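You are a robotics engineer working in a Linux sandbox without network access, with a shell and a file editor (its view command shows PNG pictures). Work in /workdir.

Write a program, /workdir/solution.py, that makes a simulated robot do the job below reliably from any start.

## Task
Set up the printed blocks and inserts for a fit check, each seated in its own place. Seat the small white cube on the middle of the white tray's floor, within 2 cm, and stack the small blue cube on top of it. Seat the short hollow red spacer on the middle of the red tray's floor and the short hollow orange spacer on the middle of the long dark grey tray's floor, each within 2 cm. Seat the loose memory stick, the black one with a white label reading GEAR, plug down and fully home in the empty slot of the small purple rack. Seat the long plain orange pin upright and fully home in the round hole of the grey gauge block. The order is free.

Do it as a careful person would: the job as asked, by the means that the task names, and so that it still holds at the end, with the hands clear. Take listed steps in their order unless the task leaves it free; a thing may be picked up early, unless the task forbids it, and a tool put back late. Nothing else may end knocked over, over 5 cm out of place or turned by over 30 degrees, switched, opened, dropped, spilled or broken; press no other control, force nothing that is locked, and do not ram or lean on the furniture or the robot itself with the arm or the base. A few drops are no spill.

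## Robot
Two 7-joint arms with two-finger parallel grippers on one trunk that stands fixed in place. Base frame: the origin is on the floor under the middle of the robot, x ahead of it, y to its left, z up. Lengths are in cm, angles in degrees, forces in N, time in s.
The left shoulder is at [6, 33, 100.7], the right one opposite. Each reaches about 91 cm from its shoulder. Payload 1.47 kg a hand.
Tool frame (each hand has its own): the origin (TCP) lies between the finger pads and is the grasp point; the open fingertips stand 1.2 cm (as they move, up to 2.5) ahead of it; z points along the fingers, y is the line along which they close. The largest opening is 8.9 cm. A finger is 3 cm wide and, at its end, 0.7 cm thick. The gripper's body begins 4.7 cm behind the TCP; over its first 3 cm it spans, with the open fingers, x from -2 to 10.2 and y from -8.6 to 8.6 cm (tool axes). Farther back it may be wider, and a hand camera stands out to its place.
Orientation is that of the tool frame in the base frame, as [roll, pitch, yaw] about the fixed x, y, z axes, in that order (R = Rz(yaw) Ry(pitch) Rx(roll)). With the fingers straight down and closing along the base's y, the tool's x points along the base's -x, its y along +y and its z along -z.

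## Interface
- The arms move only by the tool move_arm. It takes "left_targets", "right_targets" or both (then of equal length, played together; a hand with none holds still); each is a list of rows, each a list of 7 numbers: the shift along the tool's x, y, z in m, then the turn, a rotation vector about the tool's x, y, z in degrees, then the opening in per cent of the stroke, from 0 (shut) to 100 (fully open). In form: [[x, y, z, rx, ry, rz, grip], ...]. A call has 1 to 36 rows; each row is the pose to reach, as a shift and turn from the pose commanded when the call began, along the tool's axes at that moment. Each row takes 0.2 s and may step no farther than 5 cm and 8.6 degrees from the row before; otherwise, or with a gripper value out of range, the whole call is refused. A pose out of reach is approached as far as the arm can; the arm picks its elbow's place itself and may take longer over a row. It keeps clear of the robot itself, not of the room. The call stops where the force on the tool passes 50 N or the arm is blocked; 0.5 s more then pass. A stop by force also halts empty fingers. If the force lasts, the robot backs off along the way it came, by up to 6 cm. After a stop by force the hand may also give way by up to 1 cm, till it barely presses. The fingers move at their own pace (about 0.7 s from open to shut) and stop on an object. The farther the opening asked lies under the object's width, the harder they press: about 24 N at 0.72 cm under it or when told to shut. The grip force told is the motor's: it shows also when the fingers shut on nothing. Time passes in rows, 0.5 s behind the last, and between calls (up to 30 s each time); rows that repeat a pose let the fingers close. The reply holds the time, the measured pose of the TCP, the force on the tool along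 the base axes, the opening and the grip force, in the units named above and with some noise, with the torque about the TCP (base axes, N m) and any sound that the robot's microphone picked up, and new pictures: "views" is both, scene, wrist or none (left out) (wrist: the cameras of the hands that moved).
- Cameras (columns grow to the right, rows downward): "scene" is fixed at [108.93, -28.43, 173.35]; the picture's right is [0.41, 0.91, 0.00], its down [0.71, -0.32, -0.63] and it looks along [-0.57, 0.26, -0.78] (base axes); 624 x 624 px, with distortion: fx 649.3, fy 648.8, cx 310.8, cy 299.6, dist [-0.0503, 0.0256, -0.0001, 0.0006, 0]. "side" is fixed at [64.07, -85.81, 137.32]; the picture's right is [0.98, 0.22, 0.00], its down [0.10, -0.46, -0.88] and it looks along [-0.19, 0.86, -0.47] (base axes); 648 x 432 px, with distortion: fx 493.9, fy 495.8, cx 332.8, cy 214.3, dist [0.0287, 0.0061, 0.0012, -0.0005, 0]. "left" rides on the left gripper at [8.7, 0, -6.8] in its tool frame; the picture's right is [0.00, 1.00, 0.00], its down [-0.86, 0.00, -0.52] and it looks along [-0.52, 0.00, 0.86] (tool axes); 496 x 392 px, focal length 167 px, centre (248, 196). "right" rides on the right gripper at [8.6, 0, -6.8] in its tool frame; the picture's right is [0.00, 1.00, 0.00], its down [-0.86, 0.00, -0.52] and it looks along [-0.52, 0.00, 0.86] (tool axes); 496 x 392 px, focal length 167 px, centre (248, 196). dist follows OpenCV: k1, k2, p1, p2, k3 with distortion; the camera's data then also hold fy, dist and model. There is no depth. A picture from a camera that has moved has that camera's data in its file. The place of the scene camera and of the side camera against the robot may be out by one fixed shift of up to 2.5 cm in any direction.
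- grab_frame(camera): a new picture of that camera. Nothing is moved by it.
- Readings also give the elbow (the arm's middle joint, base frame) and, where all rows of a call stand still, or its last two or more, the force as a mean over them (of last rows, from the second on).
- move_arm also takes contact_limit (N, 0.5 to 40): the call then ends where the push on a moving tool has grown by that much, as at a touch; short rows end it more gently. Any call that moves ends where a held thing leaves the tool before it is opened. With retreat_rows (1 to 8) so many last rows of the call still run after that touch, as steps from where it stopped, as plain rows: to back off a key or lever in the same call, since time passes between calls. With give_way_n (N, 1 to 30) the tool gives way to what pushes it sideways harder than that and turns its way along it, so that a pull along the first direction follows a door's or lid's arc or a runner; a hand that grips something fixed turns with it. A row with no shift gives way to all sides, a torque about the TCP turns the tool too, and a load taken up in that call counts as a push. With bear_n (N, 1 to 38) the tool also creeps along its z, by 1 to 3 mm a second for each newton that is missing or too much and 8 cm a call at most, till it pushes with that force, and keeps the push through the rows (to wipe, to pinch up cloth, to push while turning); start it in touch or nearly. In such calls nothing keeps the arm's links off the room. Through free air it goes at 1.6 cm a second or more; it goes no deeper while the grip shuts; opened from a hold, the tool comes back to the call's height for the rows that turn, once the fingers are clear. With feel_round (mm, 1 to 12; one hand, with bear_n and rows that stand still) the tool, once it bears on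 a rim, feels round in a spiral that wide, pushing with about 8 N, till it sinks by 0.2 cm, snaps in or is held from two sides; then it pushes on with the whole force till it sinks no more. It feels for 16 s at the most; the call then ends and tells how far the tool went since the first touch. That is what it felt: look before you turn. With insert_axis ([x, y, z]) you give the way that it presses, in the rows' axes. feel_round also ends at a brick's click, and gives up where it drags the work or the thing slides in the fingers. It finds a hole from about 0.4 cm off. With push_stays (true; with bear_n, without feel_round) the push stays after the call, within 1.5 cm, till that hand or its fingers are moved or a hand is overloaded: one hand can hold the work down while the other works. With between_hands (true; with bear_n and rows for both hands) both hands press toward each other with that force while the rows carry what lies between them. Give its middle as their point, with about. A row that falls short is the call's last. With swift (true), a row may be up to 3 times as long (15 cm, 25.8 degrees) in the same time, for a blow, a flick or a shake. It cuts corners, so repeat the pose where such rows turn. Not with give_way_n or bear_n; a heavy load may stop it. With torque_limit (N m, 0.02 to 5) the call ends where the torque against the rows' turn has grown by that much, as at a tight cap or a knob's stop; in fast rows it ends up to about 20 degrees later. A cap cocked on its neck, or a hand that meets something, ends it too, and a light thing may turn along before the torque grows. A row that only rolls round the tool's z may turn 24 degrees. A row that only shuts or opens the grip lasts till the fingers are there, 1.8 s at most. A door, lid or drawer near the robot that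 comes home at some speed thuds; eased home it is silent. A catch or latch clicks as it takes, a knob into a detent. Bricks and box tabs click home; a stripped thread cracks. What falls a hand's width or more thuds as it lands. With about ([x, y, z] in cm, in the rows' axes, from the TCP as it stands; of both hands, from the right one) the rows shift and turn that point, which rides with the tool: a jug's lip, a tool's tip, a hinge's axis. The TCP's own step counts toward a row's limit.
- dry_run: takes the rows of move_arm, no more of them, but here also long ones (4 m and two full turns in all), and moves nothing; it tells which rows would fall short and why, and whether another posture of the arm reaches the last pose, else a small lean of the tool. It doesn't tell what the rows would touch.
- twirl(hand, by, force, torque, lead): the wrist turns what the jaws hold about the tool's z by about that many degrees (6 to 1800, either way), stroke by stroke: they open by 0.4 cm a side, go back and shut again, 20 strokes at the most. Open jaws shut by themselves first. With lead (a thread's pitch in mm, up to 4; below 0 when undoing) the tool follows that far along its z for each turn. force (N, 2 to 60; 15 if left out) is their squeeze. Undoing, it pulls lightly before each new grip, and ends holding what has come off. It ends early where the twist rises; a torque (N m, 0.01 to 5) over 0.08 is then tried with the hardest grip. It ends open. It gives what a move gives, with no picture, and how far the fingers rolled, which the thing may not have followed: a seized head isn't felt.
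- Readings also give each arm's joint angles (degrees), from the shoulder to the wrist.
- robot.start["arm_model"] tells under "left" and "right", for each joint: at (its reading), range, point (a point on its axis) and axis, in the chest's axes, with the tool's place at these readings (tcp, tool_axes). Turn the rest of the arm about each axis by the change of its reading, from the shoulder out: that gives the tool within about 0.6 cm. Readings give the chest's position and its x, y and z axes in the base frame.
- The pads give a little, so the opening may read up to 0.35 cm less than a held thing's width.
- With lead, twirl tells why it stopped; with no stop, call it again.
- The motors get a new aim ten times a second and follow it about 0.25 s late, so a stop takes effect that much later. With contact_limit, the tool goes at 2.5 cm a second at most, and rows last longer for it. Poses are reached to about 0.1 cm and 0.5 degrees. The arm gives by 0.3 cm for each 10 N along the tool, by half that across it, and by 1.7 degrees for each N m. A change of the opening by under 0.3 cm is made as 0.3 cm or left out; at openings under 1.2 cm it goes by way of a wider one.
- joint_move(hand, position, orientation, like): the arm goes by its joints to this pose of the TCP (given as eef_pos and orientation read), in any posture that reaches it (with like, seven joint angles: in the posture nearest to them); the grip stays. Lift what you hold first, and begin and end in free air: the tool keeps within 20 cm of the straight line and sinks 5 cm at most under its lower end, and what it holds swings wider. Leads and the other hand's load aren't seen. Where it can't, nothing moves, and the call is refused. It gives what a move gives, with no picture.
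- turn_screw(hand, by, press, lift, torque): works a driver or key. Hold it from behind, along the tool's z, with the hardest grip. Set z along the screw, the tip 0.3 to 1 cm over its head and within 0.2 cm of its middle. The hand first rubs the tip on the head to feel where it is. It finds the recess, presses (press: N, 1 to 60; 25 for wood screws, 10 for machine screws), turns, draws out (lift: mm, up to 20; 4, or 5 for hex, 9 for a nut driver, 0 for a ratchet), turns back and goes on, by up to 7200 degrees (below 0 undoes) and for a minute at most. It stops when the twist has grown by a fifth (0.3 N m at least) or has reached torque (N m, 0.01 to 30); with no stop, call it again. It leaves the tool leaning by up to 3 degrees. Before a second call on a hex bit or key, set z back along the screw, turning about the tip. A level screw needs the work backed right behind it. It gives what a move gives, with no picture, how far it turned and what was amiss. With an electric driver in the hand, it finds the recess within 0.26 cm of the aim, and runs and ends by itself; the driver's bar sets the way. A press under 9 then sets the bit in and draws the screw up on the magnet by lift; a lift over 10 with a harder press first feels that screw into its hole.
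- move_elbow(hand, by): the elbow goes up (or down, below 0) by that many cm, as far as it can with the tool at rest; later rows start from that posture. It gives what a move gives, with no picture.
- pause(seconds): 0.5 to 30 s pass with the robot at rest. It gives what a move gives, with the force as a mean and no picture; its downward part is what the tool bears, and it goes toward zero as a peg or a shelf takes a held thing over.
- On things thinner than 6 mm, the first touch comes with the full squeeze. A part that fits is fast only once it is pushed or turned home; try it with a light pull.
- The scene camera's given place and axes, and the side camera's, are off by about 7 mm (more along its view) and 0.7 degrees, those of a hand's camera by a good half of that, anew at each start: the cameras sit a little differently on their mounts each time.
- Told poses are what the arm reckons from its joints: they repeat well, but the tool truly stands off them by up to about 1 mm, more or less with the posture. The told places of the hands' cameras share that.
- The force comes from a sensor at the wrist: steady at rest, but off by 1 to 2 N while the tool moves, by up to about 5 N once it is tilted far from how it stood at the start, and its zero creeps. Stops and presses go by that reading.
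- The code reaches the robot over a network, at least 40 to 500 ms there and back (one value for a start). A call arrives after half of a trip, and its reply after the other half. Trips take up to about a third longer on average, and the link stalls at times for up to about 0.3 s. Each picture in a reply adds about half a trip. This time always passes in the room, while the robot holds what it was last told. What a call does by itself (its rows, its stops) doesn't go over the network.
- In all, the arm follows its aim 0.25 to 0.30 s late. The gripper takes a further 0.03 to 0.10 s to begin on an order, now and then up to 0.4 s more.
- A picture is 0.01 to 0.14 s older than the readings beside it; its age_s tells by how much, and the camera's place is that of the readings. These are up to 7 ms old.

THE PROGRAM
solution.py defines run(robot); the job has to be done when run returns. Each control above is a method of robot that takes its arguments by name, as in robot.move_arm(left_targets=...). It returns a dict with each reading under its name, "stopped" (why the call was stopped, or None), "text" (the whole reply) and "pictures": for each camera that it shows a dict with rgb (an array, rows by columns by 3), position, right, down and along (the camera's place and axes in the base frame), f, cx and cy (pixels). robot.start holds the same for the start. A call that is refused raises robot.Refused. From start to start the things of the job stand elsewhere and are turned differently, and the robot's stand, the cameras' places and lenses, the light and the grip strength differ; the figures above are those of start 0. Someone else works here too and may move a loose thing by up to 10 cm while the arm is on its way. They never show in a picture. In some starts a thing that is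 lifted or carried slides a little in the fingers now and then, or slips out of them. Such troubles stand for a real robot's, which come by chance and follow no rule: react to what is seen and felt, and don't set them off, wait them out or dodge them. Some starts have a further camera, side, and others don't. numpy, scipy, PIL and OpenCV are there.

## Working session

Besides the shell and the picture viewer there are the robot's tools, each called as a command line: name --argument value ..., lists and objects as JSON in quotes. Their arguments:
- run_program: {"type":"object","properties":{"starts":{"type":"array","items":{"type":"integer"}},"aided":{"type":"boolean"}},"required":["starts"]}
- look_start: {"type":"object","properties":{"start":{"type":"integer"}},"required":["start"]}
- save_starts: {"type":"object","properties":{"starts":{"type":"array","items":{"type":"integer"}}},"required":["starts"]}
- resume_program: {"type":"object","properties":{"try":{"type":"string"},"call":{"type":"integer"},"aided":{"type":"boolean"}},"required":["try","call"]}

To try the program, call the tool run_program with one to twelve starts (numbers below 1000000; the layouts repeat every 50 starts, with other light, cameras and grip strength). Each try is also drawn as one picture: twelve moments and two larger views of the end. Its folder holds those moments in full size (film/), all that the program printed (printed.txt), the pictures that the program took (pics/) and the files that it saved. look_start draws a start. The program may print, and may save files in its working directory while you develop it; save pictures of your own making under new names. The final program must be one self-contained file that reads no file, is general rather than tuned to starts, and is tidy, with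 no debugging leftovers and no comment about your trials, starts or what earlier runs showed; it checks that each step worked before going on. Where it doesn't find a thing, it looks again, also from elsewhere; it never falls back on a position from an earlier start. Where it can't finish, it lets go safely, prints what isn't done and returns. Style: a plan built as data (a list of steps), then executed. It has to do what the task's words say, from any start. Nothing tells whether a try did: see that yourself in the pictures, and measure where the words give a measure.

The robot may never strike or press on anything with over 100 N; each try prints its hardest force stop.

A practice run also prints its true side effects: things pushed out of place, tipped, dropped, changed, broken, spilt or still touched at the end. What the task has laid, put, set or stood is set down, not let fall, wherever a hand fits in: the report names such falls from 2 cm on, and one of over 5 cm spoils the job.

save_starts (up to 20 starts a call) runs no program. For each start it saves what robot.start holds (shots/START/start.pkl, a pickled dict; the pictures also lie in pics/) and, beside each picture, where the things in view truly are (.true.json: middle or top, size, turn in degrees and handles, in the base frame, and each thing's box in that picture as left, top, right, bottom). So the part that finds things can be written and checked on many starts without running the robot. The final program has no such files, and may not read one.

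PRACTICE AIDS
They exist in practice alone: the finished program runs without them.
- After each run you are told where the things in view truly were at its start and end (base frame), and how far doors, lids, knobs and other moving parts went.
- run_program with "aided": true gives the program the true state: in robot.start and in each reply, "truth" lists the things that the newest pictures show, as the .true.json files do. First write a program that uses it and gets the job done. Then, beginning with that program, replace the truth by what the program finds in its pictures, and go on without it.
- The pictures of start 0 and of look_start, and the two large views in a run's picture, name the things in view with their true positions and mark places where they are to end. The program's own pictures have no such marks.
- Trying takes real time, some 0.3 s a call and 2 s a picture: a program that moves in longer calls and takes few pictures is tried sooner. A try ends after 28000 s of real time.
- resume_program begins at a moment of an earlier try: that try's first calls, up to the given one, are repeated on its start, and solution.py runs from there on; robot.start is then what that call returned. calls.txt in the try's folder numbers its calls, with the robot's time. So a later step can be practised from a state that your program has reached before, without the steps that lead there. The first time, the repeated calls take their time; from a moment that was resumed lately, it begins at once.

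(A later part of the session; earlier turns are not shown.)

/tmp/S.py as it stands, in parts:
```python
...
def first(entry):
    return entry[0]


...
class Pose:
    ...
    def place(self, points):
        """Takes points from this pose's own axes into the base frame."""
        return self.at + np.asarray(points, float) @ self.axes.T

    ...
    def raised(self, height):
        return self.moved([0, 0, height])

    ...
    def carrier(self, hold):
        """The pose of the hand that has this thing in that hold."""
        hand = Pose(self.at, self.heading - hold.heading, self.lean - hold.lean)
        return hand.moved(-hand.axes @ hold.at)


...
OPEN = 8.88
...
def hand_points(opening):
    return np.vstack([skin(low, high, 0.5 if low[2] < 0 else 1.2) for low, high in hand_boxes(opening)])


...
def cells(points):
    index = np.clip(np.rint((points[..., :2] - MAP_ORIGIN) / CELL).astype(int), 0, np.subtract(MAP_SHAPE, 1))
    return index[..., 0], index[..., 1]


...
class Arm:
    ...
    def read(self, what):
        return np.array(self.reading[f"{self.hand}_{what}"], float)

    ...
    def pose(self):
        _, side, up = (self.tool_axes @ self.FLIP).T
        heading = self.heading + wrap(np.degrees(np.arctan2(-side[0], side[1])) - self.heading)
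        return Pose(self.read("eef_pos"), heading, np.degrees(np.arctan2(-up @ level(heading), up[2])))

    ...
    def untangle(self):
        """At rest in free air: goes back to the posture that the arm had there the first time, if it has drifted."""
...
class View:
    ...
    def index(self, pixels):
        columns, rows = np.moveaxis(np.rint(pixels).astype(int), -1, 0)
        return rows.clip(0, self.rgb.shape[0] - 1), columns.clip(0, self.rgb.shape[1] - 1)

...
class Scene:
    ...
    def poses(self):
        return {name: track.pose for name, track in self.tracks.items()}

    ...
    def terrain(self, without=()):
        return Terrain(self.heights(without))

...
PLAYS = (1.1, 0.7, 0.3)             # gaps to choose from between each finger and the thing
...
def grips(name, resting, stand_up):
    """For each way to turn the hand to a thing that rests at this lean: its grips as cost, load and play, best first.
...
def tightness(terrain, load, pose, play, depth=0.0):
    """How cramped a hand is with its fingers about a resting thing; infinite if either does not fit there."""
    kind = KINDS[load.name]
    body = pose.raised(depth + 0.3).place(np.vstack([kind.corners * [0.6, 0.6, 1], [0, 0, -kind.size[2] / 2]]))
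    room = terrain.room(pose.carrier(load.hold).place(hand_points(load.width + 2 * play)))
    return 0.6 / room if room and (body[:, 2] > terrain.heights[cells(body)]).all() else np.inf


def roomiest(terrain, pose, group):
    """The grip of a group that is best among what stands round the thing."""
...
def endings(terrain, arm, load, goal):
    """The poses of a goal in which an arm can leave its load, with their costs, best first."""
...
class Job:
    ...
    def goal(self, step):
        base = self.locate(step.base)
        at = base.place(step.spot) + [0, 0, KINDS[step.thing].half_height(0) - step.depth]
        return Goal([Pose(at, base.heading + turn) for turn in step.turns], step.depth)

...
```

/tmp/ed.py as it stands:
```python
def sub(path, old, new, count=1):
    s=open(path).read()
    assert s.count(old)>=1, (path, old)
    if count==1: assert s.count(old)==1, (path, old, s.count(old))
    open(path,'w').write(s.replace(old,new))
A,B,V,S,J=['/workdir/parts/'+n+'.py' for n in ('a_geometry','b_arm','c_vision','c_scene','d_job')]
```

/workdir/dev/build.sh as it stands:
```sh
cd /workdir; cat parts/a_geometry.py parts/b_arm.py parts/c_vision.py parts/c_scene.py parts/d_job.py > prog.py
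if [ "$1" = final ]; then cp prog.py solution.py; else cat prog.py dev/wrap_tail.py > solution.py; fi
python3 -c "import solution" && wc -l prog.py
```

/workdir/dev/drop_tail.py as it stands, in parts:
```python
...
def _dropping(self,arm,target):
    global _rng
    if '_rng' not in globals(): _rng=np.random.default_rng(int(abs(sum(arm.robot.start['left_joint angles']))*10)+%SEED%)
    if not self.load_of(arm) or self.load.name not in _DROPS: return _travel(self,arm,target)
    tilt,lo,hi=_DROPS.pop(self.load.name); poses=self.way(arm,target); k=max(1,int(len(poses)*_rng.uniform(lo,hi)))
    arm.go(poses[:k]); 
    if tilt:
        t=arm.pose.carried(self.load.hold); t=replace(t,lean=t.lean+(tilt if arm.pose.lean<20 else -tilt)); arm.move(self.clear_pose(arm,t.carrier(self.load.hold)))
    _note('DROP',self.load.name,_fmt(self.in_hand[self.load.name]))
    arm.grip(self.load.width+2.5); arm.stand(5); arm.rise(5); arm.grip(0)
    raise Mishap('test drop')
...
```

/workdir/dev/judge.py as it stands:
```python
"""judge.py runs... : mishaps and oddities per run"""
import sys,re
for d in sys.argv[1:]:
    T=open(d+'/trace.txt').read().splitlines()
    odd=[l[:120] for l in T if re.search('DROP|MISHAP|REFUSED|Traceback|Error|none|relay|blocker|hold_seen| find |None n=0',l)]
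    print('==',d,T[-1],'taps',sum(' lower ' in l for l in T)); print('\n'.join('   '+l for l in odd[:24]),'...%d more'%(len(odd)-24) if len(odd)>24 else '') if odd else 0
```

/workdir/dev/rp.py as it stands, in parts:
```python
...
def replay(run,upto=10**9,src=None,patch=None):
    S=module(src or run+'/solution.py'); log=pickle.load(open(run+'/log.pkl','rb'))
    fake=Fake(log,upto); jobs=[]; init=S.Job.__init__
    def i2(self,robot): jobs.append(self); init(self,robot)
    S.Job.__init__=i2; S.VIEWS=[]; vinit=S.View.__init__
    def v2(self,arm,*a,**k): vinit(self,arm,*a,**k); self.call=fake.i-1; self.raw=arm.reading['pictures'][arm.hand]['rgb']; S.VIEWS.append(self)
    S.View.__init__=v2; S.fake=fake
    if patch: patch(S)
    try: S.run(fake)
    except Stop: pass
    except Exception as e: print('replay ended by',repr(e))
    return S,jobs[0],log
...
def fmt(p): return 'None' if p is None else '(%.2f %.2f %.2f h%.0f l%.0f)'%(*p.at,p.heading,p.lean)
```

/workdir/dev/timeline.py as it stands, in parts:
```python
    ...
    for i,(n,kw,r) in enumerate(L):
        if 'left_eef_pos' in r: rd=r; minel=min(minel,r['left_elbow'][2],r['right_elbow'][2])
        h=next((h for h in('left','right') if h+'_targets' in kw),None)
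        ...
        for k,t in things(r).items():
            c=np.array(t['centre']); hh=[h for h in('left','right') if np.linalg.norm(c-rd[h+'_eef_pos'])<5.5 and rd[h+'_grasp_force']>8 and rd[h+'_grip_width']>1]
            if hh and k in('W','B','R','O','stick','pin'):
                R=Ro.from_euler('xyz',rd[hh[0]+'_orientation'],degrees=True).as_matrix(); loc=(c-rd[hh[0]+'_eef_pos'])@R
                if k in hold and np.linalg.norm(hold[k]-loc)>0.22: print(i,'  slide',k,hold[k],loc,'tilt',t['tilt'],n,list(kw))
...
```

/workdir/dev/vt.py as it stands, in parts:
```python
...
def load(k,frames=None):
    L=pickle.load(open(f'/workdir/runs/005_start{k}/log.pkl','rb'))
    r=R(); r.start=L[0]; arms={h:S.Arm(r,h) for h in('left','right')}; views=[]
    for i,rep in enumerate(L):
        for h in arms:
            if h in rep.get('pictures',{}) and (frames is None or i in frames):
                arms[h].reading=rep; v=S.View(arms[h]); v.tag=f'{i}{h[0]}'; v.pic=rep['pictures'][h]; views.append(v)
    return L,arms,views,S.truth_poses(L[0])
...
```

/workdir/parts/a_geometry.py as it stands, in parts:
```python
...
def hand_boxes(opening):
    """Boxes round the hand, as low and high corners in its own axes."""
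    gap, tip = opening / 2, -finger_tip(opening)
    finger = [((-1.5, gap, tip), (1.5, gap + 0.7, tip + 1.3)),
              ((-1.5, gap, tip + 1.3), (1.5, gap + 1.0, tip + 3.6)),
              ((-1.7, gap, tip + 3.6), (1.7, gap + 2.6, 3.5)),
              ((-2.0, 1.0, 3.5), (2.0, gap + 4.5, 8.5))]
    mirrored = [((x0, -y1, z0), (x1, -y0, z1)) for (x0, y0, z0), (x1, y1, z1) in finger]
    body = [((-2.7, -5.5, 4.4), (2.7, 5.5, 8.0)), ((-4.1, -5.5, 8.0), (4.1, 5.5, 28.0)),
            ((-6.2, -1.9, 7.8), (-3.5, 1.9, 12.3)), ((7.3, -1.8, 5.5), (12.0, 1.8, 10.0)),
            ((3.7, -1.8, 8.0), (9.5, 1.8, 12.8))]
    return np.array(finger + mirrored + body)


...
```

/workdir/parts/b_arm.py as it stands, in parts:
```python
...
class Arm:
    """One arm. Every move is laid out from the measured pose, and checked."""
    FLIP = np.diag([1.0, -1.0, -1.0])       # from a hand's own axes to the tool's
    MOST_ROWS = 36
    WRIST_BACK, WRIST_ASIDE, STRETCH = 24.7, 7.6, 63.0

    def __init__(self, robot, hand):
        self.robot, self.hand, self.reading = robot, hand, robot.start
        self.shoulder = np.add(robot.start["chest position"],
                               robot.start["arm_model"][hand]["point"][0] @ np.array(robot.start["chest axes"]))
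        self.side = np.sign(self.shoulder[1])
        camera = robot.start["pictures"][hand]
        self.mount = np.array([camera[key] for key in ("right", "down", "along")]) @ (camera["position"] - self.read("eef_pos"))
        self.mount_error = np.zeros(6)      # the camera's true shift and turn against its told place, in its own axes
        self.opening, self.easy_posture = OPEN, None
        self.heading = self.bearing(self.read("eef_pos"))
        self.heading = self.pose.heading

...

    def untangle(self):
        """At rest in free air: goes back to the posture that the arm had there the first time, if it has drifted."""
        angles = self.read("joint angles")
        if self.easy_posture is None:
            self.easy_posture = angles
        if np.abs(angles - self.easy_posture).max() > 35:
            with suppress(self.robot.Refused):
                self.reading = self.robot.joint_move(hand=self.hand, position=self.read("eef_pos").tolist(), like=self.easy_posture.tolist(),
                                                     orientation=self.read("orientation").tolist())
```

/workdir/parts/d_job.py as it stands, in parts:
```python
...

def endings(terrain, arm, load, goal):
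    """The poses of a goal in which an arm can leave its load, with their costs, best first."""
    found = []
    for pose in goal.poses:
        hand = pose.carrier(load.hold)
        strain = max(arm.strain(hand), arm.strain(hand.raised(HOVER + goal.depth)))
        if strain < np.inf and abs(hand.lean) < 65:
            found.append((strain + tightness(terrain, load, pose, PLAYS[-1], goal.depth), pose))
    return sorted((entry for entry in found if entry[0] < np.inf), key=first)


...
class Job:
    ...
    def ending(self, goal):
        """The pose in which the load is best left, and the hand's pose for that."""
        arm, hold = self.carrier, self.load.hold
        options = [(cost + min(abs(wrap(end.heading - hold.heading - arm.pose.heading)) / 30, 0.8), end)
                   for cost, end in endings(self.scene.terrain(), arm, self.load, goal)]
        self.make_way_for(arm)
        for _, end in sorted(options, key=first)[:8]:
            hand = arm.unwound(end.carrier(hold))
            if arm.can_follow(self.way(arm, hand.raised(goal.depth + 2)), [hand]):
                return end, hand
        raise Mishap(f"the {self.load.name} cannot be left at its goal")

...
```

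```bash
cd /workdir && python3 - <<'EOF'
exec(open('/tmp/ed.py').read())
sub(A,'''            ((-6.2, -1.9, 7.8), (-3.5, 1.9, 12.3)), ((7.3, -1.8, 5.5), (12.0, 1.8, 10.0)),
            ((3.7, -1.8, 8.0), (9.5, 1.8, 12.8))]
    return np.array(finger + mirrored + body)''','''            ((-6.2, -1.9, 7.8), (-3.5, 1.9, 12.3)), ((3.7, -1.8, 8.0), (9.5, 1.8, 12.8))]
    camera = [((7.3, -1.8, 5.6), (10.6, 1.8, 8.0)), ((7.3, -1.8, 7.0), (11.8, 1.8, 10.2))]
    return np.array(finger + mirrored + body + camera)''')
sub(J,'''def endings(terrain, arm, load, goal):
    """The poses of a goal in which an arm can leave its load, with their costs, best first."""
''','''def endings(terrain, arm, load, goal, leeway=0.0):
    """The poses of a goal in which an arm can leave its load, with their costs, best first.

    The leeway is how much of the hand's margin may be given up.
    """
''')
sub(J,'tightness(terrain, load, pose, PLAYS[-1], goal.depth), pose))','tightness(terrain, load, pose.raised(leeway), PLAYS[-1] - leeway, goal.depth), pose))')
sub(J,'for cost, end in endings(self.scene.terrain(), arm, self.load, goal)]','for cost, end in endings(self.scene.terrain(), arm, self.load, goal, leeway=0.25)]')
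sub(B,'''        self.opening, self.easy_posture = OPEN, None
''','''        self.opening = OPEN
''')
sub(B,'''    WRIST_BACK, WRIST_ASIDE, STRETCH = 24.7, 7.6, 63.0
''','''    WRIST_BACK, WRIST_ASIDE, STRETCH = 24.7, 7.6, 63.0
    EASY_POSTURE = (-10, -42, -20, 112, -9, 98, -27)    # when parked, with all joints far from their ends
''')
s=open(B).read()
i=s.index('    def untangle')
s=s[:i]+'''    def untangle(self):
        """When parked: goes back to the easy posture, if the joints have drifted from it."""
        if np.abs(self.read("joint angles") - self.EASY_POSTURE).max() > 35:
            with suppress(self.robot.Refused):
                self.reading = self.robot.joint_move(hand=self.hand, position=self.read("eef_pos").tolist(),
                                                     orientation=self.read("orientation").tolist(), like=list(self.EASY_POSTURE))


'''
open(B,'w').write(s)
EOF
bash dev/build.sh
```

```text
1611 prog.py
```

run_program --starts '[110,111,112,113,114,115,116,117]' --aided true

```text
start 110: the program ran to its end; ended at 478 s after 221 calls; force stops 0; side effects: none; picture: runs/015_start110/film.png
truly, at the start (base frame, cm): printed test cube middle [41.2, -3.9, 91.0], turned -17.0 degrees; finished parts tray top [62.7, 0.2, 90.3], turned 92.0 degrees; printed test cube middle [46.2, -7.4, 91.0], turned 43.0 degrees; printed spacer middle [59.1, -45.4, 91.0], turned 175.0 degrees; scrap tray top [67.4, -28.4, 90.3], turned -161.0 degrees; printed spacer middle [40.5, -24.3, 91.0], turned 67.0 degrees; small prints tray top [50.2, 29.7, 90.3], turned -171.0 degrees; memory stick middle [49.1, 7.0, 93.9], turned -90.0 degrees; left rack slot top [50.0, -13.3, 90.4], turned -90.0 degrees; printed test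 pin middle [48.7, -2.8, 93.0], turned -55.0 degrees; gauge bore top [50.0, 8.0, 90.5], turned -90.0 degrees; bore gauge middle [50.0, 8.0, 91.7], turned -90.0 degrees; small prints tray middle [50.2, 29.7, 91.2], turned -171.0 degrees; memory stick middle [50.0, -16.7, 93.0], turned -90.0 degrees; stick rack middle [50.0, -15.0, 90.7], turned -90.0 degrees; finished parts tray middle [62.7, 0.2, 91.5], turned 92.0 degrees
truly, at the end (base frame, cm): printed test cube middle [62.8, 0.2, 91.4], turned -13.0 degrees; finished parts tray top [62.7, 0.2, 90.3], turned 92.0 degrees; printed test cube middle [62.8, 0.1, 93.4], turned 46.0 degrees; printed spacer middle [67.4, -28.5, 91.4], turned 178.0 degrees; scrap tray top [67.4, -28.4, 90.3], turned -161.0 degrees; printed spacer middle [50.2, 29.8, 91.4], turned 75.0 degrees; small prints tray top [50.2, 29.7, 90.3], turned -171.0 degrees; memory stick middle [50.0, -13.4, 93.0], turned -90.0 degrees; left rack slot top [50.0, -13.3, 90.4], turned -90.0 degrees; printed test pin middle [50.0, 8.0, 93.5], turned -52.0 degrees; gauge bore top [50.1, 8.0, 90.5], turned -90.0 degrees; small prints tray middle [50.2, 29.7, 91.2], turned -171.0 degrees
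truly, parts that move: printer print button slides from 0 (shut) to 2 (open) mm: -0 at the start, -0 to -0 on the way, -0 at the end; printer heat button slides from 0 (shut) to 2 (open) mm: -0 at the start, -0 to -0 on the way, -0 at the end; printer purge button slides from 0 (shut) to 2 (open) mm: -0 at the start, -0 to -0 on the way, -0 at the end; dryer start button slides from 0 (shut) to 2 (open) mm: -0 at the start, -0 to -0 on the way, -0 at the end; dryer lid turns from 0 (shut) to 105 (open) degrees: -0 at the start, -0 to -0 on the way, -0 at the end; printer power switch turns from -12 (shut) to 12 (open) degrees: 12 at the start, 12 to 12 on the way, 12 at the end; printer unload button slides from 0 (shut) to 2 (open) mm: -0 at the start, -0 to -0 on the way, -0 at the end; printer home button slides from 0 (shut) to 2 (open) mm: -0 at the start, -0 to -0 on the way, -0 at the end
red spacer: the fingers did not close on the red spacer
stick: the stick cannot be left at its goal
Everything is seated.

start 111: the program ran to its end; ended at 346 s after 184 calls; force stops 0; side effects: none; picture: runs/015_start111/film.png
truly, at the start (base frame, cm): printed test cube middle [41.9, 7.2, 91.0], turned -170.0 degrees; finished parts tray top [68.0, -3.5, 90.3], turned -90.0 degrees; printed test cube middle [58.1, -24.9, 91.0], turned -83.0 degrees; printed spacer middle [46.1, -35.0, 91.0], turned 163.0 degrees; scrap tray top [67.0, -26.0, 90.3], turned -90.0 degrees; printed spacer middle [38.0, -1.6, 91.0], turned -92.0 degrees; small prints tray top [48.5, 27.8, 90.3], turned 154.0 degrees; memory stick middle [49.1, 7.0, 93.9], turned -90.0 degrees; left rack slot top [50.0, -13.3, 90.4], turned -90.0 degrees; printed test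 pin middle [37.1, 8.0, 93.0], turned 116.0 degrees; gauge bore top [50.0, 8.0, 90.5], turned -90.0 degrees; memory stick middle [50.0, -16.7, 93.0], turned -90.0 degrees; stick rack middle [50.0, -15.0, 90.7], turned -90.0 degrees; bore gauge middle [50.0, 8.0, 91.7], turned -90.0 degrees; small prints tray middle [48.5, 27.8, 91.2], turned 154.0 degrees; scrap tray middle [67.0, -26.0, 91.7], turned -90.0 degrees
truly, at the end (base frame, cm): printed test cube middle [68.0, -3.6, 91.4], turned 120.0 degrees; finished parts tray top [68.0, -3.5, 90.3], turned -90.0 degrees; printed test cube middle [68.1, -3.7, 93.4], turned -75.0 degrees; printed spacer middle [66.9, -26.1, 91.4], turned 158.0 degrees; scrap tray top [67.0, -26.0, 90.3], turned -90.0 degrees; printed spacer middle [48.5, 27.7, 91.4], turned -34.0 degrees; small prints tray top [48.5, 27.8, 90.3], turned 154.0 degrees; memory stick middle [50.0, -13.2, 93.0], turned 90.0 degrees; left rack slot top [50.1, -13.3, 90.4], turned -90.0 degrees; printed test pin middle [50.1, 8.0, 93.5], turned 119.0 degrees; gauge bore top [50.0, 8.0, 90.5], turned -90.0 degrees; small prints tray middle [48.5, 27.8, 91.2], turned 154.0 degrees
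truly, parts that move: printer print button slides from 0 (shut) to 2 (open) mm: -0 at the start, -0 to -0 on the way, -0 at the end; printer home button slides from 0 (shut) to 2 (open) mm: -0 at the start, -0 to -0 on the way, -0 at the end; printer unload button slides from 0 (shut) to 2 (open) mm: -0 at the start, -0 to -0 on the way, -0 at the end; printer power switch turns from -12 (shut) to 12 (open) degrees: 12 at the start, 12 to 12 on the way, 12 at the end
Everything is seated.

start 112: the program ran to its end; ended at 349 s after 164 calls; force stops 0; side effects: none; picture: runs/015_start112/film.png
truly, at the start (base frame, cm): printed test cube middle [42.5, 14.8, 91.0], turned 98.0 degrees; finished parts tray top [73.0, -3.5, 90.3], turned -90.0 degrees; printed test cube middle [61.9, -18.6, 91.0], turned 110.0 degrees; printed spacer middle [55.7, -31.8, 91.0], turned -15.0 degrees; scrap tray top [59.9, -43.4, 90.3], turned -83.0 degrees; printed spacer middle [49.3, -12.8, 91.0], turned 123.0 degrees; small prints tray top [54.8, 47.7, 90.3], turned -153.0 degrees; memory stick middle [54.1, 7.0, 93.9], turned -90.0 degrees; left rack slot top [55.0, -13.3, 90.4], turned -90.0 degrees; printed test pin middle [67.4, 12.2, 93.0], turned -46.0 degrees; gauge bore top [55.0, 8.0, 90.5], turned -90.0 degrees; memory stick middle [55.0, -16.7, 93.0], turned -90.0 degrees; bore gauge middle [55.0, 8.0, 91.7], turned -90.0 degrees; stick rack middle [55.0, -15.0, 90.7], turned -90.0 degrees; scrap tray middle [59.9, -43.4, 91.7], turned -83.0 degrees
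truly, at the end (base frame, cm): printed test cube middle [73.1, -3.5, 91.4], turned 30.0 degrees; finished parts tray top [73.0, -3.5, 90.3], turned -90.0 degrees; printed test cube middle [73.2, -3.6, 93.4], turned 105.0 degrees; printed spacer middle [59.9, -43.4, 91.4], turned -16.0 degrees; scrap tray top [59.9, -43.4, 90.3], turned -83.0 degrees; printed spacer middle [54.8, 47.6, 91.4], turned 127.0 degrees; small prints tray top [54.8, 47.7, 90.3], turned -153.0 degrees; memory stick middle [54.9, -13.3, 93.0], turned 90.0 degrees; left rack slot top [55.0, -13.3, 90.4], turned -90.0 degrees; printed test pin middle [55.1, 8.0, 93.5], turned -41.0 degrees; gauge bore top [55.1, 8.0, 90.5], turned -91.0 degrees; small prints tray middle [54.8, 47.7, 91.2], turned -153.0 degrees
truly, parts that move: printer print button slides from 0 (shut) to 2 (open) mm: -0 at the start, -0 to -0 on the way, -0 at the end; printer stop button slides from 0 (shut) to 2 (open) mm: -0 at the start, -0 to -0 on the way, -0 at the end; dryer start button slides from 0 (shut) to 2 (open) mm: -0 at the start, -0 to -0 on the way, -0 at the end; printer unload button slides from 0 (shut) to 2 (open) mm: -0 at the start, -0 to -0 on the way, -0 at the end; printer power switch turns from -12 (shut) to 12 (open) degrees: 12 at the start, 12 to 12 on the way, 12 at the end; printer home button slides from 0 (shut) to 2 (open) mm: -0 at the start, -0 to -0 on the way, -0 at the end; printer purge button slides from 0 (shut) to 2 (open) mm: -0 at the start, -0 to -0 on the way, -0 at the end; printer bed out button slides from 0 (shut) to 2 (open) mm: -0 at the start, -0 to -0 on the way, -0 at the end
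Everything is seated.

start 113: the program ran to its end; ended at 359 s after 171 calls; force stops 0; side effects: none; picture: runs/015_start113/film.png
truly, at the start (base frame, cm): printed test cube middle [44.1, 13.2, 91.0], turned 88.0 degrees; finished parts tray top [71.4, 7.0, 90.3], turned 66.0 degrees; printed test cube middle [61.1, -11.5, 91.0], turned 130.0 degrees; printed spacer middle [54.4, -23.9, 91.0], turned -147.0 degrees; scrap tray top [75.6, -23.5, 90.3], turned 89.0 degrees; printed spacer middle [48.7, 6.0, 91.0], turned -149.0 degrees; small prints tray top [57.0, 44.7, 90.3], turned -74.0 degrees; memory stick middle [54.1, 12.0, 93.9], turned -90.0 degrees; left rack slot top [55.0, -8.3, 90.4], turned -90.0 degrees; printed test pin middle [51.0, 20.9, 93.0], turned -82.0 degrees; gauge bore top [55.0, 13.0, 90.5], turned -90.0 degrees; memory stick middle [55.0, -11.7, 93.0], turned -90.0 degrees; stick rack middle [55.0, -10.0, 90.7], turned -90.0 degrees; bore gauge middle [55.0, 13.0, 91.7], turned -90.0 degrees
truly, at the end (base frame, cm): printed test cube middle [71.5, 7.1, 91.4], turned 81.0 degrees; finished parts tray top [71.4, 7.0, 90.3], turned 66.0 degrees; printed test cube middle [71.5, 7.2, 93.4], turned 140.0 degrees; printed spacer middle [75.6, -23.5, 91.4], turned -146.0 degrees; scrap tray top [75.6, -23.5, 90.3], turned 89.0 degrees; printed spacer middle [56.9, 44.8, 91.4], turned -142.0 degrees; small prints tray top [57.0, 44.7, 90.3], turned -74.0 degrees; memory stick middle [55.0, -8.3, 93.0], turned 90.0 degrees; left rack slot top [55.0, -8.3, 90.4], turned -90.0 degrees; printed test pin middle [55.1, 13.0, 93.5], turned -76.0 degrees; gauge bore top [55.1, 13.0, 90.5], turned -91.0 degrees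; small prints tray middle [57.0, 44.7, 91.2], turned -74.0 degrees
truly, parts that move: printer print button slides from 0 (shut) to 2 (open) mm: -0 at the start, -0 to -0 on the way, -0 at the end; printer stop button slides from 0 (shut) to 2 (open) mm: -0 at the start, -0 to -0 on the way, -0 at the end; printer purge button slides from 0 (shut) to 2 (open) mm: -0 at the start, -0 to -0 on the way, -0 at the end; printer load button slides from 0 (shut) to 2 (open) mm: -0 at the start, -0 to -0 on the way, -0 at the end; printer bed out button slides from 0 (shut) to 2 (open) mm: -0 at the start, -0 to -0 on the way, -0 at the end; dryer start button slides from 0 (shut) to 2 (open) mm: -0 at the start, -0 to -0 on the way, -0 at the end; printer unload button slides from 0 (shut) to 2 (open) mm: -0 at the start, -0 to -0 on the way, -0 at the end; printer power switch turns from -12 (shut) to 12 (open) degrees: 12 at the start, 12 to 12 on the way, 12 at the end
Everything is seated.

start 114: the program ran to its end; ended at 396 s after 170 calls; force stops 0; side effects: none; picture: runs/015_start114/film.png
truly, at the start (base frame, cm): printed test cube middle [38.1, 12.3, 91.0], turned -26.0 degrees; finished parts tray top [68.1, 1.1, 90.3], turned 106.0 degrees; printed test cube middle [57.4, -20.9, 91.0], turned -10.0 degrees; printed spacer middle [44.2, -39.7, 91.0], turned 67.0 degrees; scrap tray top [56.7, -35.3, 90.3], turned 90.0 degrees; printed spacer middle [39.4, -19.2, 91.0], turned 43.0 degrees; small prints tray top [50.4, 36.2, 90.3], turned -28.0 degrees; memory stick middle [49.1, 7.0, 93.9], turned -90.0 degrees; left rack slot top [50.0, -13.3, 90.4], turned -90.0 degrees; printed test pin middle [38.1, 6.9, 93.0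], turned -167.0 degrees; gauge bore top [50.0, 8.0, 90.5], turned -90.0 degrees; memory stick middle [50.0, -16.7, 93.0], turned -90.0 degrees; stick rack middle [50.0, -15.0, 90.7], turned -90.0 degrees; bore gauge middle [50.0, 8.0, 91.7], turned -90.0 degrees; scrap tray middle [56.7, -35.3, 91.7], turned 90.0 degrees; small prints tray middle [50.4, 36.2, 91.2], turned -28.0 degrees
truly, at the end (base frame, cm): printed test cube middle [68.2, 1.0, 91.4], turned -30.0 degrees; finished parts tray top [68.1, 1.1, 90.3], turned 106.0 degrees; printed test cube middle [68.1, 1.1, 93.4], turned 0.0 degrees; printed spacer middle [56.7, -35.3, 91.4], turned 57.0 degrees; scrap tray top [56.7, -35.3, 90.3], turned 90.0 degrees; printed spacer middle [50.4, 36.2, 91.4], turned 104.0 degrees; small prints tray top [50.4, 36.2, 90.3], turned -28.0 degrees; memory stick middle [50.1, -13.3, 93.0], turned 90.0 degrees; left rack slot top [50.0, -13.3, 90.4], turned -90.0 degrees; printed test pin middle [50.0, 8.0, 93.5], turned -168.0 degrees; gauge bore top [50.1, 8.0, 90.5], turned -90.0 degrees; small prints tray middle [50.4, 36.2, 91.2], turned -28.0 degrees; scrap tray middle [56.7, -35.3, 91.7], turned 90.0 degrees
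truly, parts that move: printer print button slides from 0 (shut) to 2 (open) mm: -0 at the start, -0 to -0 on the way, -0 at the end; printer heat button slides from 0 (shut) to 2 (open) mm: -0 at the start, -0 to -0 on the way, -0 at the end; printer stop button slides from 0 (shut) to 2 (open) mm: -0 at the start, -0 to -0 on the way, -0 at the end; printer purge button slides from 0 (shut) to 2 (open) mm: -0 at the start, -0 to -0 on the way, -0 at the end; printer power switch turns from -12 (shut) to 12 (open) degrees: 12 at the start, 12 to 12 on the way, 12 at the end; printer home button slides from 0 (shut) to 2 (open) mm: -0 at the start, -0 to -0 on the way, -0 at the end; printer unload button slides from 0 (shut) to 2 (open) mm: -0 at the start, -0 to -0 on the way, -0 at the end
Everything is seated.

start 115: the program ran to its end; ended at 355 s after 170 calls; force stops 0; side effects: none; picture: runs/015_start115/film.png
truly, at the start (base frame, cm): printed test cube middle [39.6, 9.1, 91.0], turned -133.0 degrees; finished parts tray top [68.0, 1.5, 90.3], turned -90.0 degrees; printed test cube middle [52.0, 1.5, 91.0], turned -26.0 degrees; printed spacer middle [45.3, -20.2, 91.0], turned -157.0 degrees; scrap tray top [55.3, -36.2, 90.3], turned 99.0 degrees; printed spacer middle [38.3, 2.2, 91.0], turned 63.0 degrees; small prints tray top [58.7, 49.0, 90.3], turned -106.0 degrees; memory stick middle [49.1, 12.0, 93.9], turned -90.0 degrees; left rack slot top [50.0, -8.3, 90.4], turned -90.0 degrees; printed test pin middle [39.9, 16.2, 93.0], turned -64.0 degrees; gauge bore top [50.0, 13.0, 90.5], turned -90.0 degrees; memory stick middle [50.0, -11.7, 93.0], turned -90.0 degrees; stick rack middle [50.0, -10.0, 90.7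], turned -90.0 degrees; bore gauge middle [50.0, 13.0, 91.7], turned -90.0 degrees; finished parts tray middle [68.0, 1.5, 91.5], turned -90.0 degrees; scrap tray middle [55.3, -36.2, 91.7], turned 99.0 degrees
truly, at the end (base frame, cm): printed test cube middle [67.9, 1.5, 91.4], turned -135.0 degrees; finished parts tray top [68.0, 1.5, 90.3], turned -90.0 degrees; printed test cube middle [67.9, 1.5, 93.4], turned -30.0 degrees; printed spacer middle [55.3, -36.2, 91.4], turned -159.0 degrees; scrap tray top [55.3, -36.2, 90.3], turned 99.0 degrees; printed spacer middle [58.8, 48.9, 91.4], turned 126.0 degrees; small prints tray top [58.7, 49.0, 90.3], turned -106.0 degrees; memory stick middle [49.9, -8.2, 93.0], turned 91.0 degrees; left rack slot top [50.0, -8.3, 90.4], turned -90.0 degrees; printed test pin middle [50.0, 12.9, 93.5], turned -64.0 degrees; gauge bore top [50.0, 12.9, 90.5], turned -90.0 degrees; small prints tray middle [58.7, 49.0, 91.2], turned -106.0 degrees; scrap tray middle [55.3, -36.2, 91.7], turned 99.0 degrees
truly, parts that move: printer print button slides from 0 (shut) to 2 (open) mm: -0 at the start, -0 to -0 on the way, -0 at the end; printer stop button slides from 0 (shut) to 2 (open) mm: -0 at the start, -0 to -0 on the way, -0 at the end; printer power switch turns from -12 (shut) to 12 (open) degrees: 12 at the start, 12 to 12 on the way, 12 at the end; printer gantry slides from 0 (shut) to 162 (open) mm: 0 at the start, 0 to 0 on the way, 0 at the end; print head slides from 0 (shut) to 100 (open) mm: 0 at the start, 0 to 0 on the way, 0 at the end; print bed slides from 0 (shut) to 150 (open) mm: -0 at the start, -0 to -0 on the way, -0 at the end; printer purge button slides from 0 (shut) to 2 (open) mm: -0 at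 the start, -0 to -0 on the way, -0 at the end; printer bed out button slides from 0 (shut) to 2 (open) mm: -0 at the start, -0 to -0 on the way, -0 at the end
Everything is seated.

start 116: the program ran to its end; ended at 376 s after 193 calls; force stops 0; side effects: none; picture: runs/015_start116/film.png
truly, at the start (base frame, cm): printed test cube middle [47.0, 21.0, 91.0], turned -151.0 degrees; finished parts tray top [68.0, 1.5, 90.3], turned -90.0 degrees; printed test cube middle [51.5, 1.1, 91.0], turned -39.0 degrees; printed spacer middle [54.9, -38.4, 91.0], turned 171.0 degrees; scrap tray top [68.7, -20.7, 90.3], turned 163.0 degrees; printed spacer middle [39.8, 2.3, 91.0], turned -95.0 degrees; small prints tray top [44.5, 46.7, 90.3], turned 73.0 degrees; memory stick middle [49.1, 12.0, 93.9], turned -90.0 degrees; left rack slot top [50.0, -8.3, 90.4], turned -90.0 degrees; printed test pin middle [58.8, 17.3, 93.0], turned -154.0 degrees; gauge bore top [50.0, 13.0, 90.5], turned -90.0 degrees; bore gauge middle [50.0, 13.0, 91.7], turned -90.0 degrees; memory stick middle [50.0, -11.7, 93.0], turned -90.0 degrees; stick rack middle [50.0, -10.0, 90.7], turned -90.0 degrees; small prints tray middle [44.5, 46.7, 91.2], turned 73.0 degrees; printer purge button middle [76.9, 26.5, 105.2], slid to -0.0 (shut 0.0, open 0.2)
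truly, at the end (base frame, cm): printed test cube middle [68.0, 1.5, 91.4], turned 150.0 degrees; finished parts tray top [68.0, 1.5, 90.3], turned -90.0 degrees; printed test cube middle [68.0, 1.5, 93.4], turned -31.0 degrees; printed spacer middle [68.7, -20.7, 91.4], turned 180.0 degrees; scrap tray top [68.7, -20.7, 90.3], turned 163.0 degrees; printed spacer middle [44.6, 46.7, 91.4], turned -19.0 degrees; small prints tray top [44.5, 46.7, 90.3], turned 73.0 degrees; memory stick middle [50.1, -8.2, 93.0], turned 91.0 degrees; left rack slot top [50.0, -8.3, 90.4], turned -90.0 degrees; printed test pin middle [50.0, 12.9, 93.5], turned -147.0 degrees; gauge bore top [50.0, 13.0, 90.5], turned -90.0 degrees; small prints tray middle [44.5, 46.7, 91.2], turned 73.0 degrees
truly, parts that move: printer purge button slides from 0 (shut) to 2 (open) mm: -0 at the start, -0 to -0 on the way, -0 at the end; printer print button slides from 0 (shut) to 2 (open) mm: -0 at the start, -0 to -0 on the way, -0 at the end; printer stop button slides from 0 (shut) to 2 (open) mm: -0 at the start, -0 to -0 on the way, -0 at the end; printer load button slides from 0 (shut) to 2 (open) mm: -0 at the start, -0 to -0 on the way, -0 at the end; printer heat button slides from 0 (shut) to 2 (open) mm: -0 at the start, -0 to -0 on the way, -0 at the end; printer bed out button slides from 0 (shut) to 2 (open) mm: -0 at the start, -0 to -0 on the way, -0 at the end; printer power switch turns from -12 (shut) to 12 (open) degrees: 12 at the start, 12 to 12 on the way, 12 at the end; printer unload button slides from 0 (shut) to 2 (open) mm: -0 at the start, -0 to -0 on the way, -0 at the end
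white cube: the fingers did not close on the white cube
Everything is seated.

start 117: the program ran to its end; ended at 360 s after 190 calls; force stops 0; side effects: none; picture: runs/015_start117/film.png
truly, at the start (base frame, cm): printed test cube middle [38.7, 7.5, 91.0], turned 113.0 degrees; finished parts tray top [63.6, -2.6, 90.3], turned 97.0 degrees; printed test cube middle [47.5, -9.1, 91.0], turned -96.0 degrees; printed spacer middle [44.3, -20.7, 91.0], turned -40.0 degrees; scrap tray top [56.7, -32.7, 90.3], turned -99.0 degrees; printed spacer middle [41.3, -7.1, 91.0], turned 11.0 degrees; small prints tray top [47.7, 43.0, 90.3], turned 172.0 degrees; memory stick middle [49.1, 7.0, 93.9], turned -90.0 degrees; left rack slot top [50.0, -13.3, 90.4], turned -90.0 degrees; printed test pin middle [44.3, 13.5, 93.0], turned 5.0 degrees; gauge bore top [50.0, 8.0, 90.5], turned -90.0 degrees; bore gauge middle [50.0, 8.0, 91.7], turned -90.0 degrees; memory stick middle [50.0, -16.7, 93.0], turned -90.0 degrees; stick rack middle [50.0, -15.0, 90.7], turned -90.0 degrees; small prints tray middle [47.7, 43.0, 91.2], turned 172.0 degrees; finished parts tray middle [63.6, -2.6, 91.5], turned 97.0 degrees
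truly, at the end (base frame, cm): printed test cube middle [63.7, -2.6, 91.4], turned 112.0 degrees; finished parts tray top [63.6, -2.6, 90.3], turned 97.0 degrees; printed test cube middle [63.8, -2.5, 93.4], turned -38.0 degrees; printed spacer middle [56.7, -32.7, 91.4], turned -48.0 degrees; scrap tray top [56.7, -32.7, 90.3], turned -99.0 degrees; printed spacer middle [47.7, 43.0, 91.4], turned 72.0 degrees; small prints tray top [47.7, 43.0, 90.3], turned 172.0 degrees; memory stick middle [50.1, -13.2, 93.0], turned 90.0 degrees; left rack slot top [50.1, -13.3, 90.4], turned -90.0 degrees; printed test pin middle [49.9, 8.0, 93.5], turned 9.0 degrees; gauge bore top [49.9, 8.0, 90.5], turned -90.0 degrees; small prints tray middle [47.7, 43.0, 91.2], turned 172.0 degrees
truly, parts that move: printer print button slides from 0 (shut) to 2 (open) mm: -0 at the start, -0 to -0 on the way, -0 at the end; printer stop button slides from 0 (shut) to 2 (open) mm: -0 at the start, -0 to -0 on the way, -0 at the end; printer power switch turns from -12 (shut) to 12 (open) degrees: 12 at the start, 12 to 12 on the way, 12 at the end; printer unload button slides from 0 (shut) to 2 (open) mm: -0 at the start, -0 to -0 on the way, -0 at the end; printer home button slides from 0 (shut) to 2 (open) mm: -0 at the start, -0 to -0 on the way, -0 at the end; printer purge button slides from 0 (shut) to 2 (open) mm: -0 at the start, -0 to -0 on the way, -0 at the end
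red spacer: the fingers did not close on the red spacer
Everything is seated.
```

```bash
cd /workdir && python3 dev/judge.py runs/015*; grep -n -A22 "check stick" runs/015_start110/trace.txt | cut -c1-150 | head -50; cat > dev/calls.py <<'EOF'
"""calls.py run a b"""
import pickle,sys
L=pickle.load(open(sys.argv[1]+'/log.pkl','rb'))
for i in range(int(sys.argv[2]),min(len(L),int(sys.argv[3])+1)):
    n,kw,r=L[i]
    if isinstance(r,Exception): print(i,n,r); continue
    if n=='dry_run': print(i,n,list(kw)[0][0],len(list(kw.values())[0]),r['text'][:150].replace('\n',' | ').replace(' (1 is at the shoulder)','').replace('hand would fall short',''))
    else:
        h='left' if 'left_targets' in kw or kw.get('hand')=='left' else 'right'
        print(i,n[0],h[0],r[h+'_eef_pos'],[round(a) for a in r[h+'_orientation']],[round(a) for a in r[h+'_joint angles']],r[h+'_grip_width'],(r['stopped'] or '')[:70])
EOF
```

```text
== runs/015_start110 222 cpu 36 taps 18
   69 MISHAP take the fingers did not close on the red spacer
   81 find red spacer 0.82 (64.64 -39.85 90.90 h17 l0) n=2
   133 MISHAP bring the stick cannot be left at its goal
   136 MISHAP bring the stick cannot be left at its goal 
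== runs/015_start111 185 cpu 32 taps 20
== runs/015_start112 165 cpu 31 taps 14
   109 MISHAP bring the stick cannot be left at its goal 
== runs/015_start113 172 cpu 32 taps 14
   33 hold_seen white cube (-0.50 0.00 -2.27 h0 l-30) -> (-0.57 0.00 -2.20 h0 l-30) 
== runs/015_start114 171 cpu 33 taps 14
== runs/015_start115 171 cpu 32 taps 14
   32 hold_seen white cube (-0.50 0.00 -2.27 h0 l-30) -> (-0.44 0.00 -2.33 h0 l-30) 
== runs/015_start116 194 cpu 34 taps 16
   29 MISHAP take the fingers did not close on the white cube
   41 find white cube 0.65 (50.37 25.75 91.07 h27 l0) n=2 
== runs/015_start117 191 cpu 34 taps 15
   68 MISHAP take the fingers did not close on the red spacer
   80 find red spacer 0.82 (46.17 -28.68 90.90 h13 l0) n=2 
36:126 check stick 0.83/0.82 (49.14 7.05 93.83 h0 l90) n=8
37-129 lower left -0.16
38-132 take stick left (46.86 7.05 96.38 h0 l50) hold (-0.49 0.00 -3.39 h0 l40) play 1.1
39-133 MISHAP bring the stick cannot be left at its goal
40-136 MISHAP bring the stick cannot be left at its goal
41-143 bring (40.40 5.40 90.33 h0 l90) hand (38.12 5.40 92.88 h0 l50) bench 89.93
42-144 lower left 0.05
43:148 check stick 0.82/0.81 (40.39 5.36 90.32 h-1 l90) n=1
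44:151 check stick 0.74/0.73 (40.38 5.35 90.33 h-1 l90) n=2
45-154 check rack 0.46/0.46 (49.97 -14.96 90.62 h-0 l0) n=7
46:159 check stick 0.74/0.74 (40.37 5.34 90.31 h-1 l90) n=3
47-162 lower right -0.22
48-165 take stick right (38.05 5.36 92.66 h-1 l60) hold (-0.88 0.00 -3.18 h0 l30) play 1.1
49-168 check rack 0.79/0.78 (49.95 -14.95 90.69 h-0 l0) n=8
50-170 bring (49.95 -13.25 92.99 h-0 l0) hand (52.30 -13.25 95.30 h-0 l-30) bench 89.99
51-172 lower right 1.08
52-175 lower right 0.07
53-176 lower right 0.0
54:180 check stick 0.78/0.67 (50.03 -13.28 92.99 h-2 l0) n=1
55-185 check pin 0.84/0.84 (48.67 -2.73 92.99 h26 l0) n=8
56-188 lower left None
57-190 take pin left (48.36 -2.53 96.29 h-34 l15) hold (-0.50 0.00 -3.28 h0 l-15) play 1.1
58-193 check gauge 0.75/0.78 (49.99 8.04 91.74 h0 l0) n=8
59-195 bring (49.99 8.04 93.49 h330 l0) hand (49.68 8.22 96.79 h-30 l15) bench 89.99
60-197 lower left -0.04
61-198 lower left 0.0
62-202 check pin 0.86/0.67 (50.07 8.03 93.49 h338 l0) n=1
63-205 check pin 0.84/0.64 (50.05 8.02 93.49 h337 l0) n=2
64-205 check gauge 0.71/0.50 (49.99 8.03 91.74 h-0 l0) n=9
65:208 check stick 0.65/0.57 (49.96 -13.30 92.98 h-4 l0) n=2
66-208 check rack 0.53/0.53 (49.96 -14.95 90.67 h-0 l0) n=9
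67-211 check orange spacer 0.81/0.82 (50.20 29.83 91.32 h315 l0) n=2
68-211 check dark tray 0.90/0.90 (50.19 29.75 91.22 h99 l0) n=8
69-215 check red spacer 0.79/0.78 (67.34 -28.40 91.32 h378 l0) n=2
70-215 check red tray 0.92/0.92 (67.34 -28.34 91.72 h109 l0) n=8
71-218 check blue cube 0.72/0.72 (62.76 0.12 93.32 h407 l0) n=2
72-218 check white cube  (62.72 0.22 91.32 h347 l0) n=2
73-221 check white cube  (62.72 0.22 91.32 h347 l0) n=2
74-221 check white tray 0.92/0.92 (62.67 0.24 91.47 h2 l0) n=10
75-222 cpu 36
```

```bash
cd /workdir && python3 dev/calls.py runs/015_start110 119 143; echo; python3 dev/calls.py runs/015_start112 97 118
```

```text
119 m l [49.72, 30.35, 100.56] [-180, -30, -51] [-23, -19, 14, 136, 38, 53, -80] 2.97 
120 m l [49.72, 30.34, 100.53] [-180, -30, -51] [-23, -19, 14, 136, 38, 53, -80] 8.88 
121 m l [49.72, 30.34, 100.53] [-180, -30, -51] [-23, -19, 14, 136, 38, 53, -80] 8.88 
122 dry_run l 27 every row is in reach
123 dry_run l 27 every row is in reach
124 m l [46.74, 7.06, 103.36] [180, -50, 0] [-34, -57, 71, 143, 51, 24, 5] 8.88 
125 m l [46.76, 7.11, 103.37] [180, -50, 0] [-34, -57, 70, 143, 51, 24, 5] 8.88 
126 dry_run l 18 every row is in reach
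127 m l [46.9, 7.03, 103.4] [180, -50, 0] [-34, -57, 71, 142, 51, 25, 6] 4.0 
128 m l [46.83, 7.06, 96.22] [180, -50, 0] [-38, -51, 84, 146, 57, 12, 6] 4.0 stopped in row 32 (left hand): the force on the tool changed by as muc
129 m l [46.83, 7.04, 96.42] [-179, -50, 0] [-38, -52, 84, 146, 56, 12, 6] 4.0 
130 m l [46.84, 7.06, 96.41] [-179, -50, 0] [-38, -52, 84, 146, 57, 12, 6] 1.79 
131 m l [46.84, 7.11, 97.75] [180, -50, 0] [-36, -52, 81, 146, 55, 14, 6] 1.79 
132 dry_run l 14 left : row 12, 13, 14 (row 12: the arm would meet the robot's body; short by 0.2 cm and 22.0 degrees; another posture of the arm 
133 m l [46.84, 7.11, 97.73] [180, -50, 0] [-36, -52, 81, 146, 55, 14, 6] 1.79 
134 m l [46.82, 7.07, 100.77] [180, -50, 0] [-34, -55, 75, 144, 52, 20, 6] 1.79 
135 dry_run l 14 left : row 12, 13, 14 (row 12: the arm would meet the robot's body; short by 0.2 cm and 22.0 degrees; another posture of the arm 
136 m l [46.82, 7.08, 100.72] [180, -50, 0] [-34, -55, 75, 144, 52, 20, 7] 1.79 
137 m l [46.75, 7.05, 104.79] [180, -50, 0] [-33, -57, 68, 141, 48, 27, 7] 1.79 
138 dry_run l 12 every row is in reach
139 m l [34.77, 5.5, 94.77] [180, -50, 0] [-10, -72, 79, 158, 55, 29, 24] 1.79 
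140 m l [34.77, 5.5, 94.77] [180, -50, 0] [-10, -72, 79, 158, 55, 29, 24] 1.79 
141 dry_run l 6 every row is in reach
142 m l [38.12, 5.4, 94.9] [-180, -50, 0] [-19, -68, 81, 155, 57, 24, 19] 1.79 
143 m l [38.07, 5.36, 92.93] [180, -50, 0] [-20, -65, 85, 155, 60, 20, 19] 1.79 stopped in row 19 (left hand): the force on the tool changed by as muc

97 m l [54.11, 48.09, 100.63] [180, -30, -33] [-14, -5, -12, 123, 32, 50, -77] 8.89 
98 dry_run l 23 every row is in reach
99 dry_run l 23 every row is in reach
100 m l [51.78, 7.03, 103.35] [-180, -50, 0] [-40, -40, 73, 139, 25, 14, 22] 8.89 
101 m l [51.78, 7.05, 103.35] [-180, -50, 0] [-40, -40, 73, 139, 25, 13, 21] 8.89 
102 dry_run l 18 every row is in reach
103 m l [51.79, 7.06, 103.39] [180, -50, 1] [-40, -39, 73, 138, 25, 14, 21] 3.95 
104 m l [51.86, 7.02, 96.22] [-180, -50, 0] [-50, -37, 88, 143, 26, 2, 25] 3.95 stopped in row 30 (left hand): the force on the tool changed by as muc
105 m l [51.77, 7.06, 96.41] [-180, -50, 0] [-49, -37, 87, 143, 26, 2, 25] 3.95 
106 m l [51.78, 7.04, 96.43] [-180, -50, 0] [-49, -37, 87, 143, 26, 2, 25] 1.79 
107 m l [51.75, 7.05, 97.71] [179, -50, 1] [-47, -37, 84, 143, 26, 3, 25] 1.79 
108 dry_run l 14 left : row 12, 13, 14 (row 12: joint 7 at its end; short by 0.2 cm and 18.0 degrees; another posture of th
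109 m l [51.76, 7.06, 97.69] [179, -50, 1] [-47, -37, 84, 143, 26, 3, 25] 1.79 
110 m l [51.75, 7.09, 100.72] [-180, -50, 0] [-42, -39, 77, 141, 24, 10, 23] 1.79 
111 dry_run l 14 every row is in reach
112 m l [52.46, -13.29, 101.8] [-180, 40, -180] [12, 27, 52, 94, -66, 62, -92] 1.79 
113 m l [52.47, -13.29, 101.81] [-180, 40, -180] [12, 27, 52, 94, -66, 62, -92] 1.79 
114 dry_run l 8 every row is in reach
115 m l [52.42, -13.27, 98.31] [-180, 40, 180] [11, 30, 52, 97, -70, 59, -88] 1.79 
116 m l [52.45, -13.26, 98.31] [-180, 40, -180] [12, 30, 52, 96, -69, 60, -89] 1.79 
117 m l [52.39, -13.27, 95.38] [180, 40, 180] [13, 32, 50, 98, -73, 58, -86] 1.79 stopped in row 27 (left hand): the force on the tool changed by as muc
118 m l [52.39, -13.27, 95.36] [-180, 40, -180] [13, 31, 50, 98, -73, 57, -85] 1.79 stopped in row 9 (left hand): the force on the tool changed by as much
```

```bash
cd /workdir && cat > /tmp/t.py <<'EOF'
import sys,re,pickle; sys.path.insert(0,'dev')
from rp import *
run=sys.argv[1]
n=[int(l.split()[0]) for l in open(run+'/trace.txt') if 'check stick' in l][0]
S,job,log=replay(run,n-1)
sc=job.scene; step=[s for s in S.PLAN if s.thing=='stick'][0]; goal=job.goal(step); start=sc.poses['stick']
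T=sc.terrain(['stick'])
print(run,fmt(start),'slot',goal.poses[0].at,round(sc.bench,2),[l.strip()[:90] for l in open(run+'/trace.txt') if 'take stick' in l or ('bring (' in l and ' 92.' in l[:32])])
pickle.dump((T.heights,start.at,start.heading,goal.poses[0].at,goal.poses[0].heading,[a.shoulder for a in job.arms]),open('/tmp/st_%s.pkl'%run[-3:],'wb'))
for g in S.grips('stick',90,True):
    t,load,play=S.roomiest(T,start,g); load=g[0][1]; o='  l%d pick %.1f'%(90-load.hold.lean,t)
    for p in goal.poses:
        pts=p.carrier(load.hold).place(S.hand_points(2.4)); d=pts[:,2]-T.widened[-1][S.cells(pts)]; o+='  end %.0f: %.2f at %s'%(p.heading,d.min(),np.round(pts[d.argmin()]-p.at,1))
    print(o)
EOF
for s in 110 111 112 113; do python3 /tmp/t.py runs/015_start$s > /tmp/o$s.txt & [ $((s%2)) = 1 ] && wait; done; wait; cat /tmp/o11[0-3].txt
```

```text
red spacer: the fingers did not close on the red spacer
runs/015_start110 (49.14 7.05 93.83 h0 l90) slot [ 49.96 -13.26  92.93] 89.93 ['132 take stick left (46.86 7.05 96.38 h0 l50) hold (-0.49 0.00 -3.39 h0 l40) play 1.1', '165 take stick right (38.05 5.36 92.66 h-1 l60) hold (-0.88 0.00 -3.18 h0 l30) play 1.1', '170 bring (49.95 -13.25 92.99 h-0 l0) hand (52.30 -13.25 95.30 h-0 l-30) bench 89.99']
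  l45 pick 0.8  end 0: -1.31 at [14.1  1.8 -1.3]  end 180: 1.35 at [-1.6 -1.2 -0.2]
  l50 pick 0.8  end 0: -0.24 at [14.3  1.8 -0.2]  end 180: 1.32 at [-1.7 -1.2 -0.3]
  l55 pick 0.8  end 0: 0.82 at [14.4  1.8  0.8]  end 180: 1.29 at [-1.8 -1.2 -0.3]
  l60 pick 0.8  end 0: 1.50 at [ 1.5  1.2 -0.1]  end 180: 1.50 at [-1.5 -1.2 -0.1]
runs/015_start111 (49.14 6.95 93.85 h0 l90) slot [ 49.93 -13.38  92.95] 89.95 ['113 take stick right (46.85 6.93 96.43 h0 l50) hold (-0.49 0.00 -3.39 h0 l40) play 1.1']
  l45 pick 0.8  end -0: -1.31 at [14.1 -1.8 -1.3]  end 180: 1.35 at [-1.6 -1.2 -0.2]
  l50 pick 0.8  end -0: -0.24 at [14.3 -1.8 -0.2]  end 180: 1.32 at [-1.7 -1.2 -0.3]
  l55 pick inf  end -0: -0.41 at [ 0.5 -2.2  2.2]  end 180: 1.57 at [-1.4 -1.2 -0. ]
  l60 pick inf  end -0: -0.57 at [ 0.4 -2.2  2. ]  end 180: 1.50 at [-1.5 -1.2 -0.1]
runs/015_start112 (54.09 7.06 93.88 h0 l90) slot [ 54.96 -13.25  92.98] 89.98 ['108 take stick left (51.81 7.04 96.43 h0 l50) hold (-0.49 0.00 -3.39 h0 l40) play 1.1']
  l45 pick 0.8  end 0: -1.31 at [14.1 -1.8 -1.3]  end 180: 1.35 at [-1.6 -1.2 -0.2]
  l50 pick 0.8  end 0: -0.24 at [14.3 -1.8 -0.2]  end 180: 1.32 at [-1.7 -1.2 -0.3]
  l55 pick 0.8  end 0: 0.82 at [14.4 -1.8  0.8]  end 180: 1.29 at [-1.8 -1.2 -0.3]
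  l60 pick 0.8  end 0: 1.50 at [ 1.5  1.2 -0.1]  end 180: 1.50 at [-1.5 -1.2 -0.1]
runs/015_start113 (54.15 11.96 93.81 h0 l90) slot [55.03 -8.34 92.91] 89.91 ['117 take stick right (51.87 11.96 96.36 h0 l50) hold (-0.49 0.00 -3.39 h0 l40) play 1.1']
  l45 pick 0.8  end -0: -1.17 at [15.9  1.8 -1.2]  end 180: 1.00 at [-1.9 -1.2 -0.6]
  l50 pick 0.8  end -0: 0.06 at [16.1  1.8  0.1]  end 180: 1.32 at [-1.7 -1.2 -0.3]
  l55 pick 0.8  end -0: 1.27 at [16.1  1.8  1.3]  end 180: 1.29 at [-1.9 -1.2 -0.3]
  l60 pick 0.8  end -0: -0.57 at [ 0.4 -2.2  2. ]  end 180: -0.57 at [-0.5 -2.2  2. ]
```

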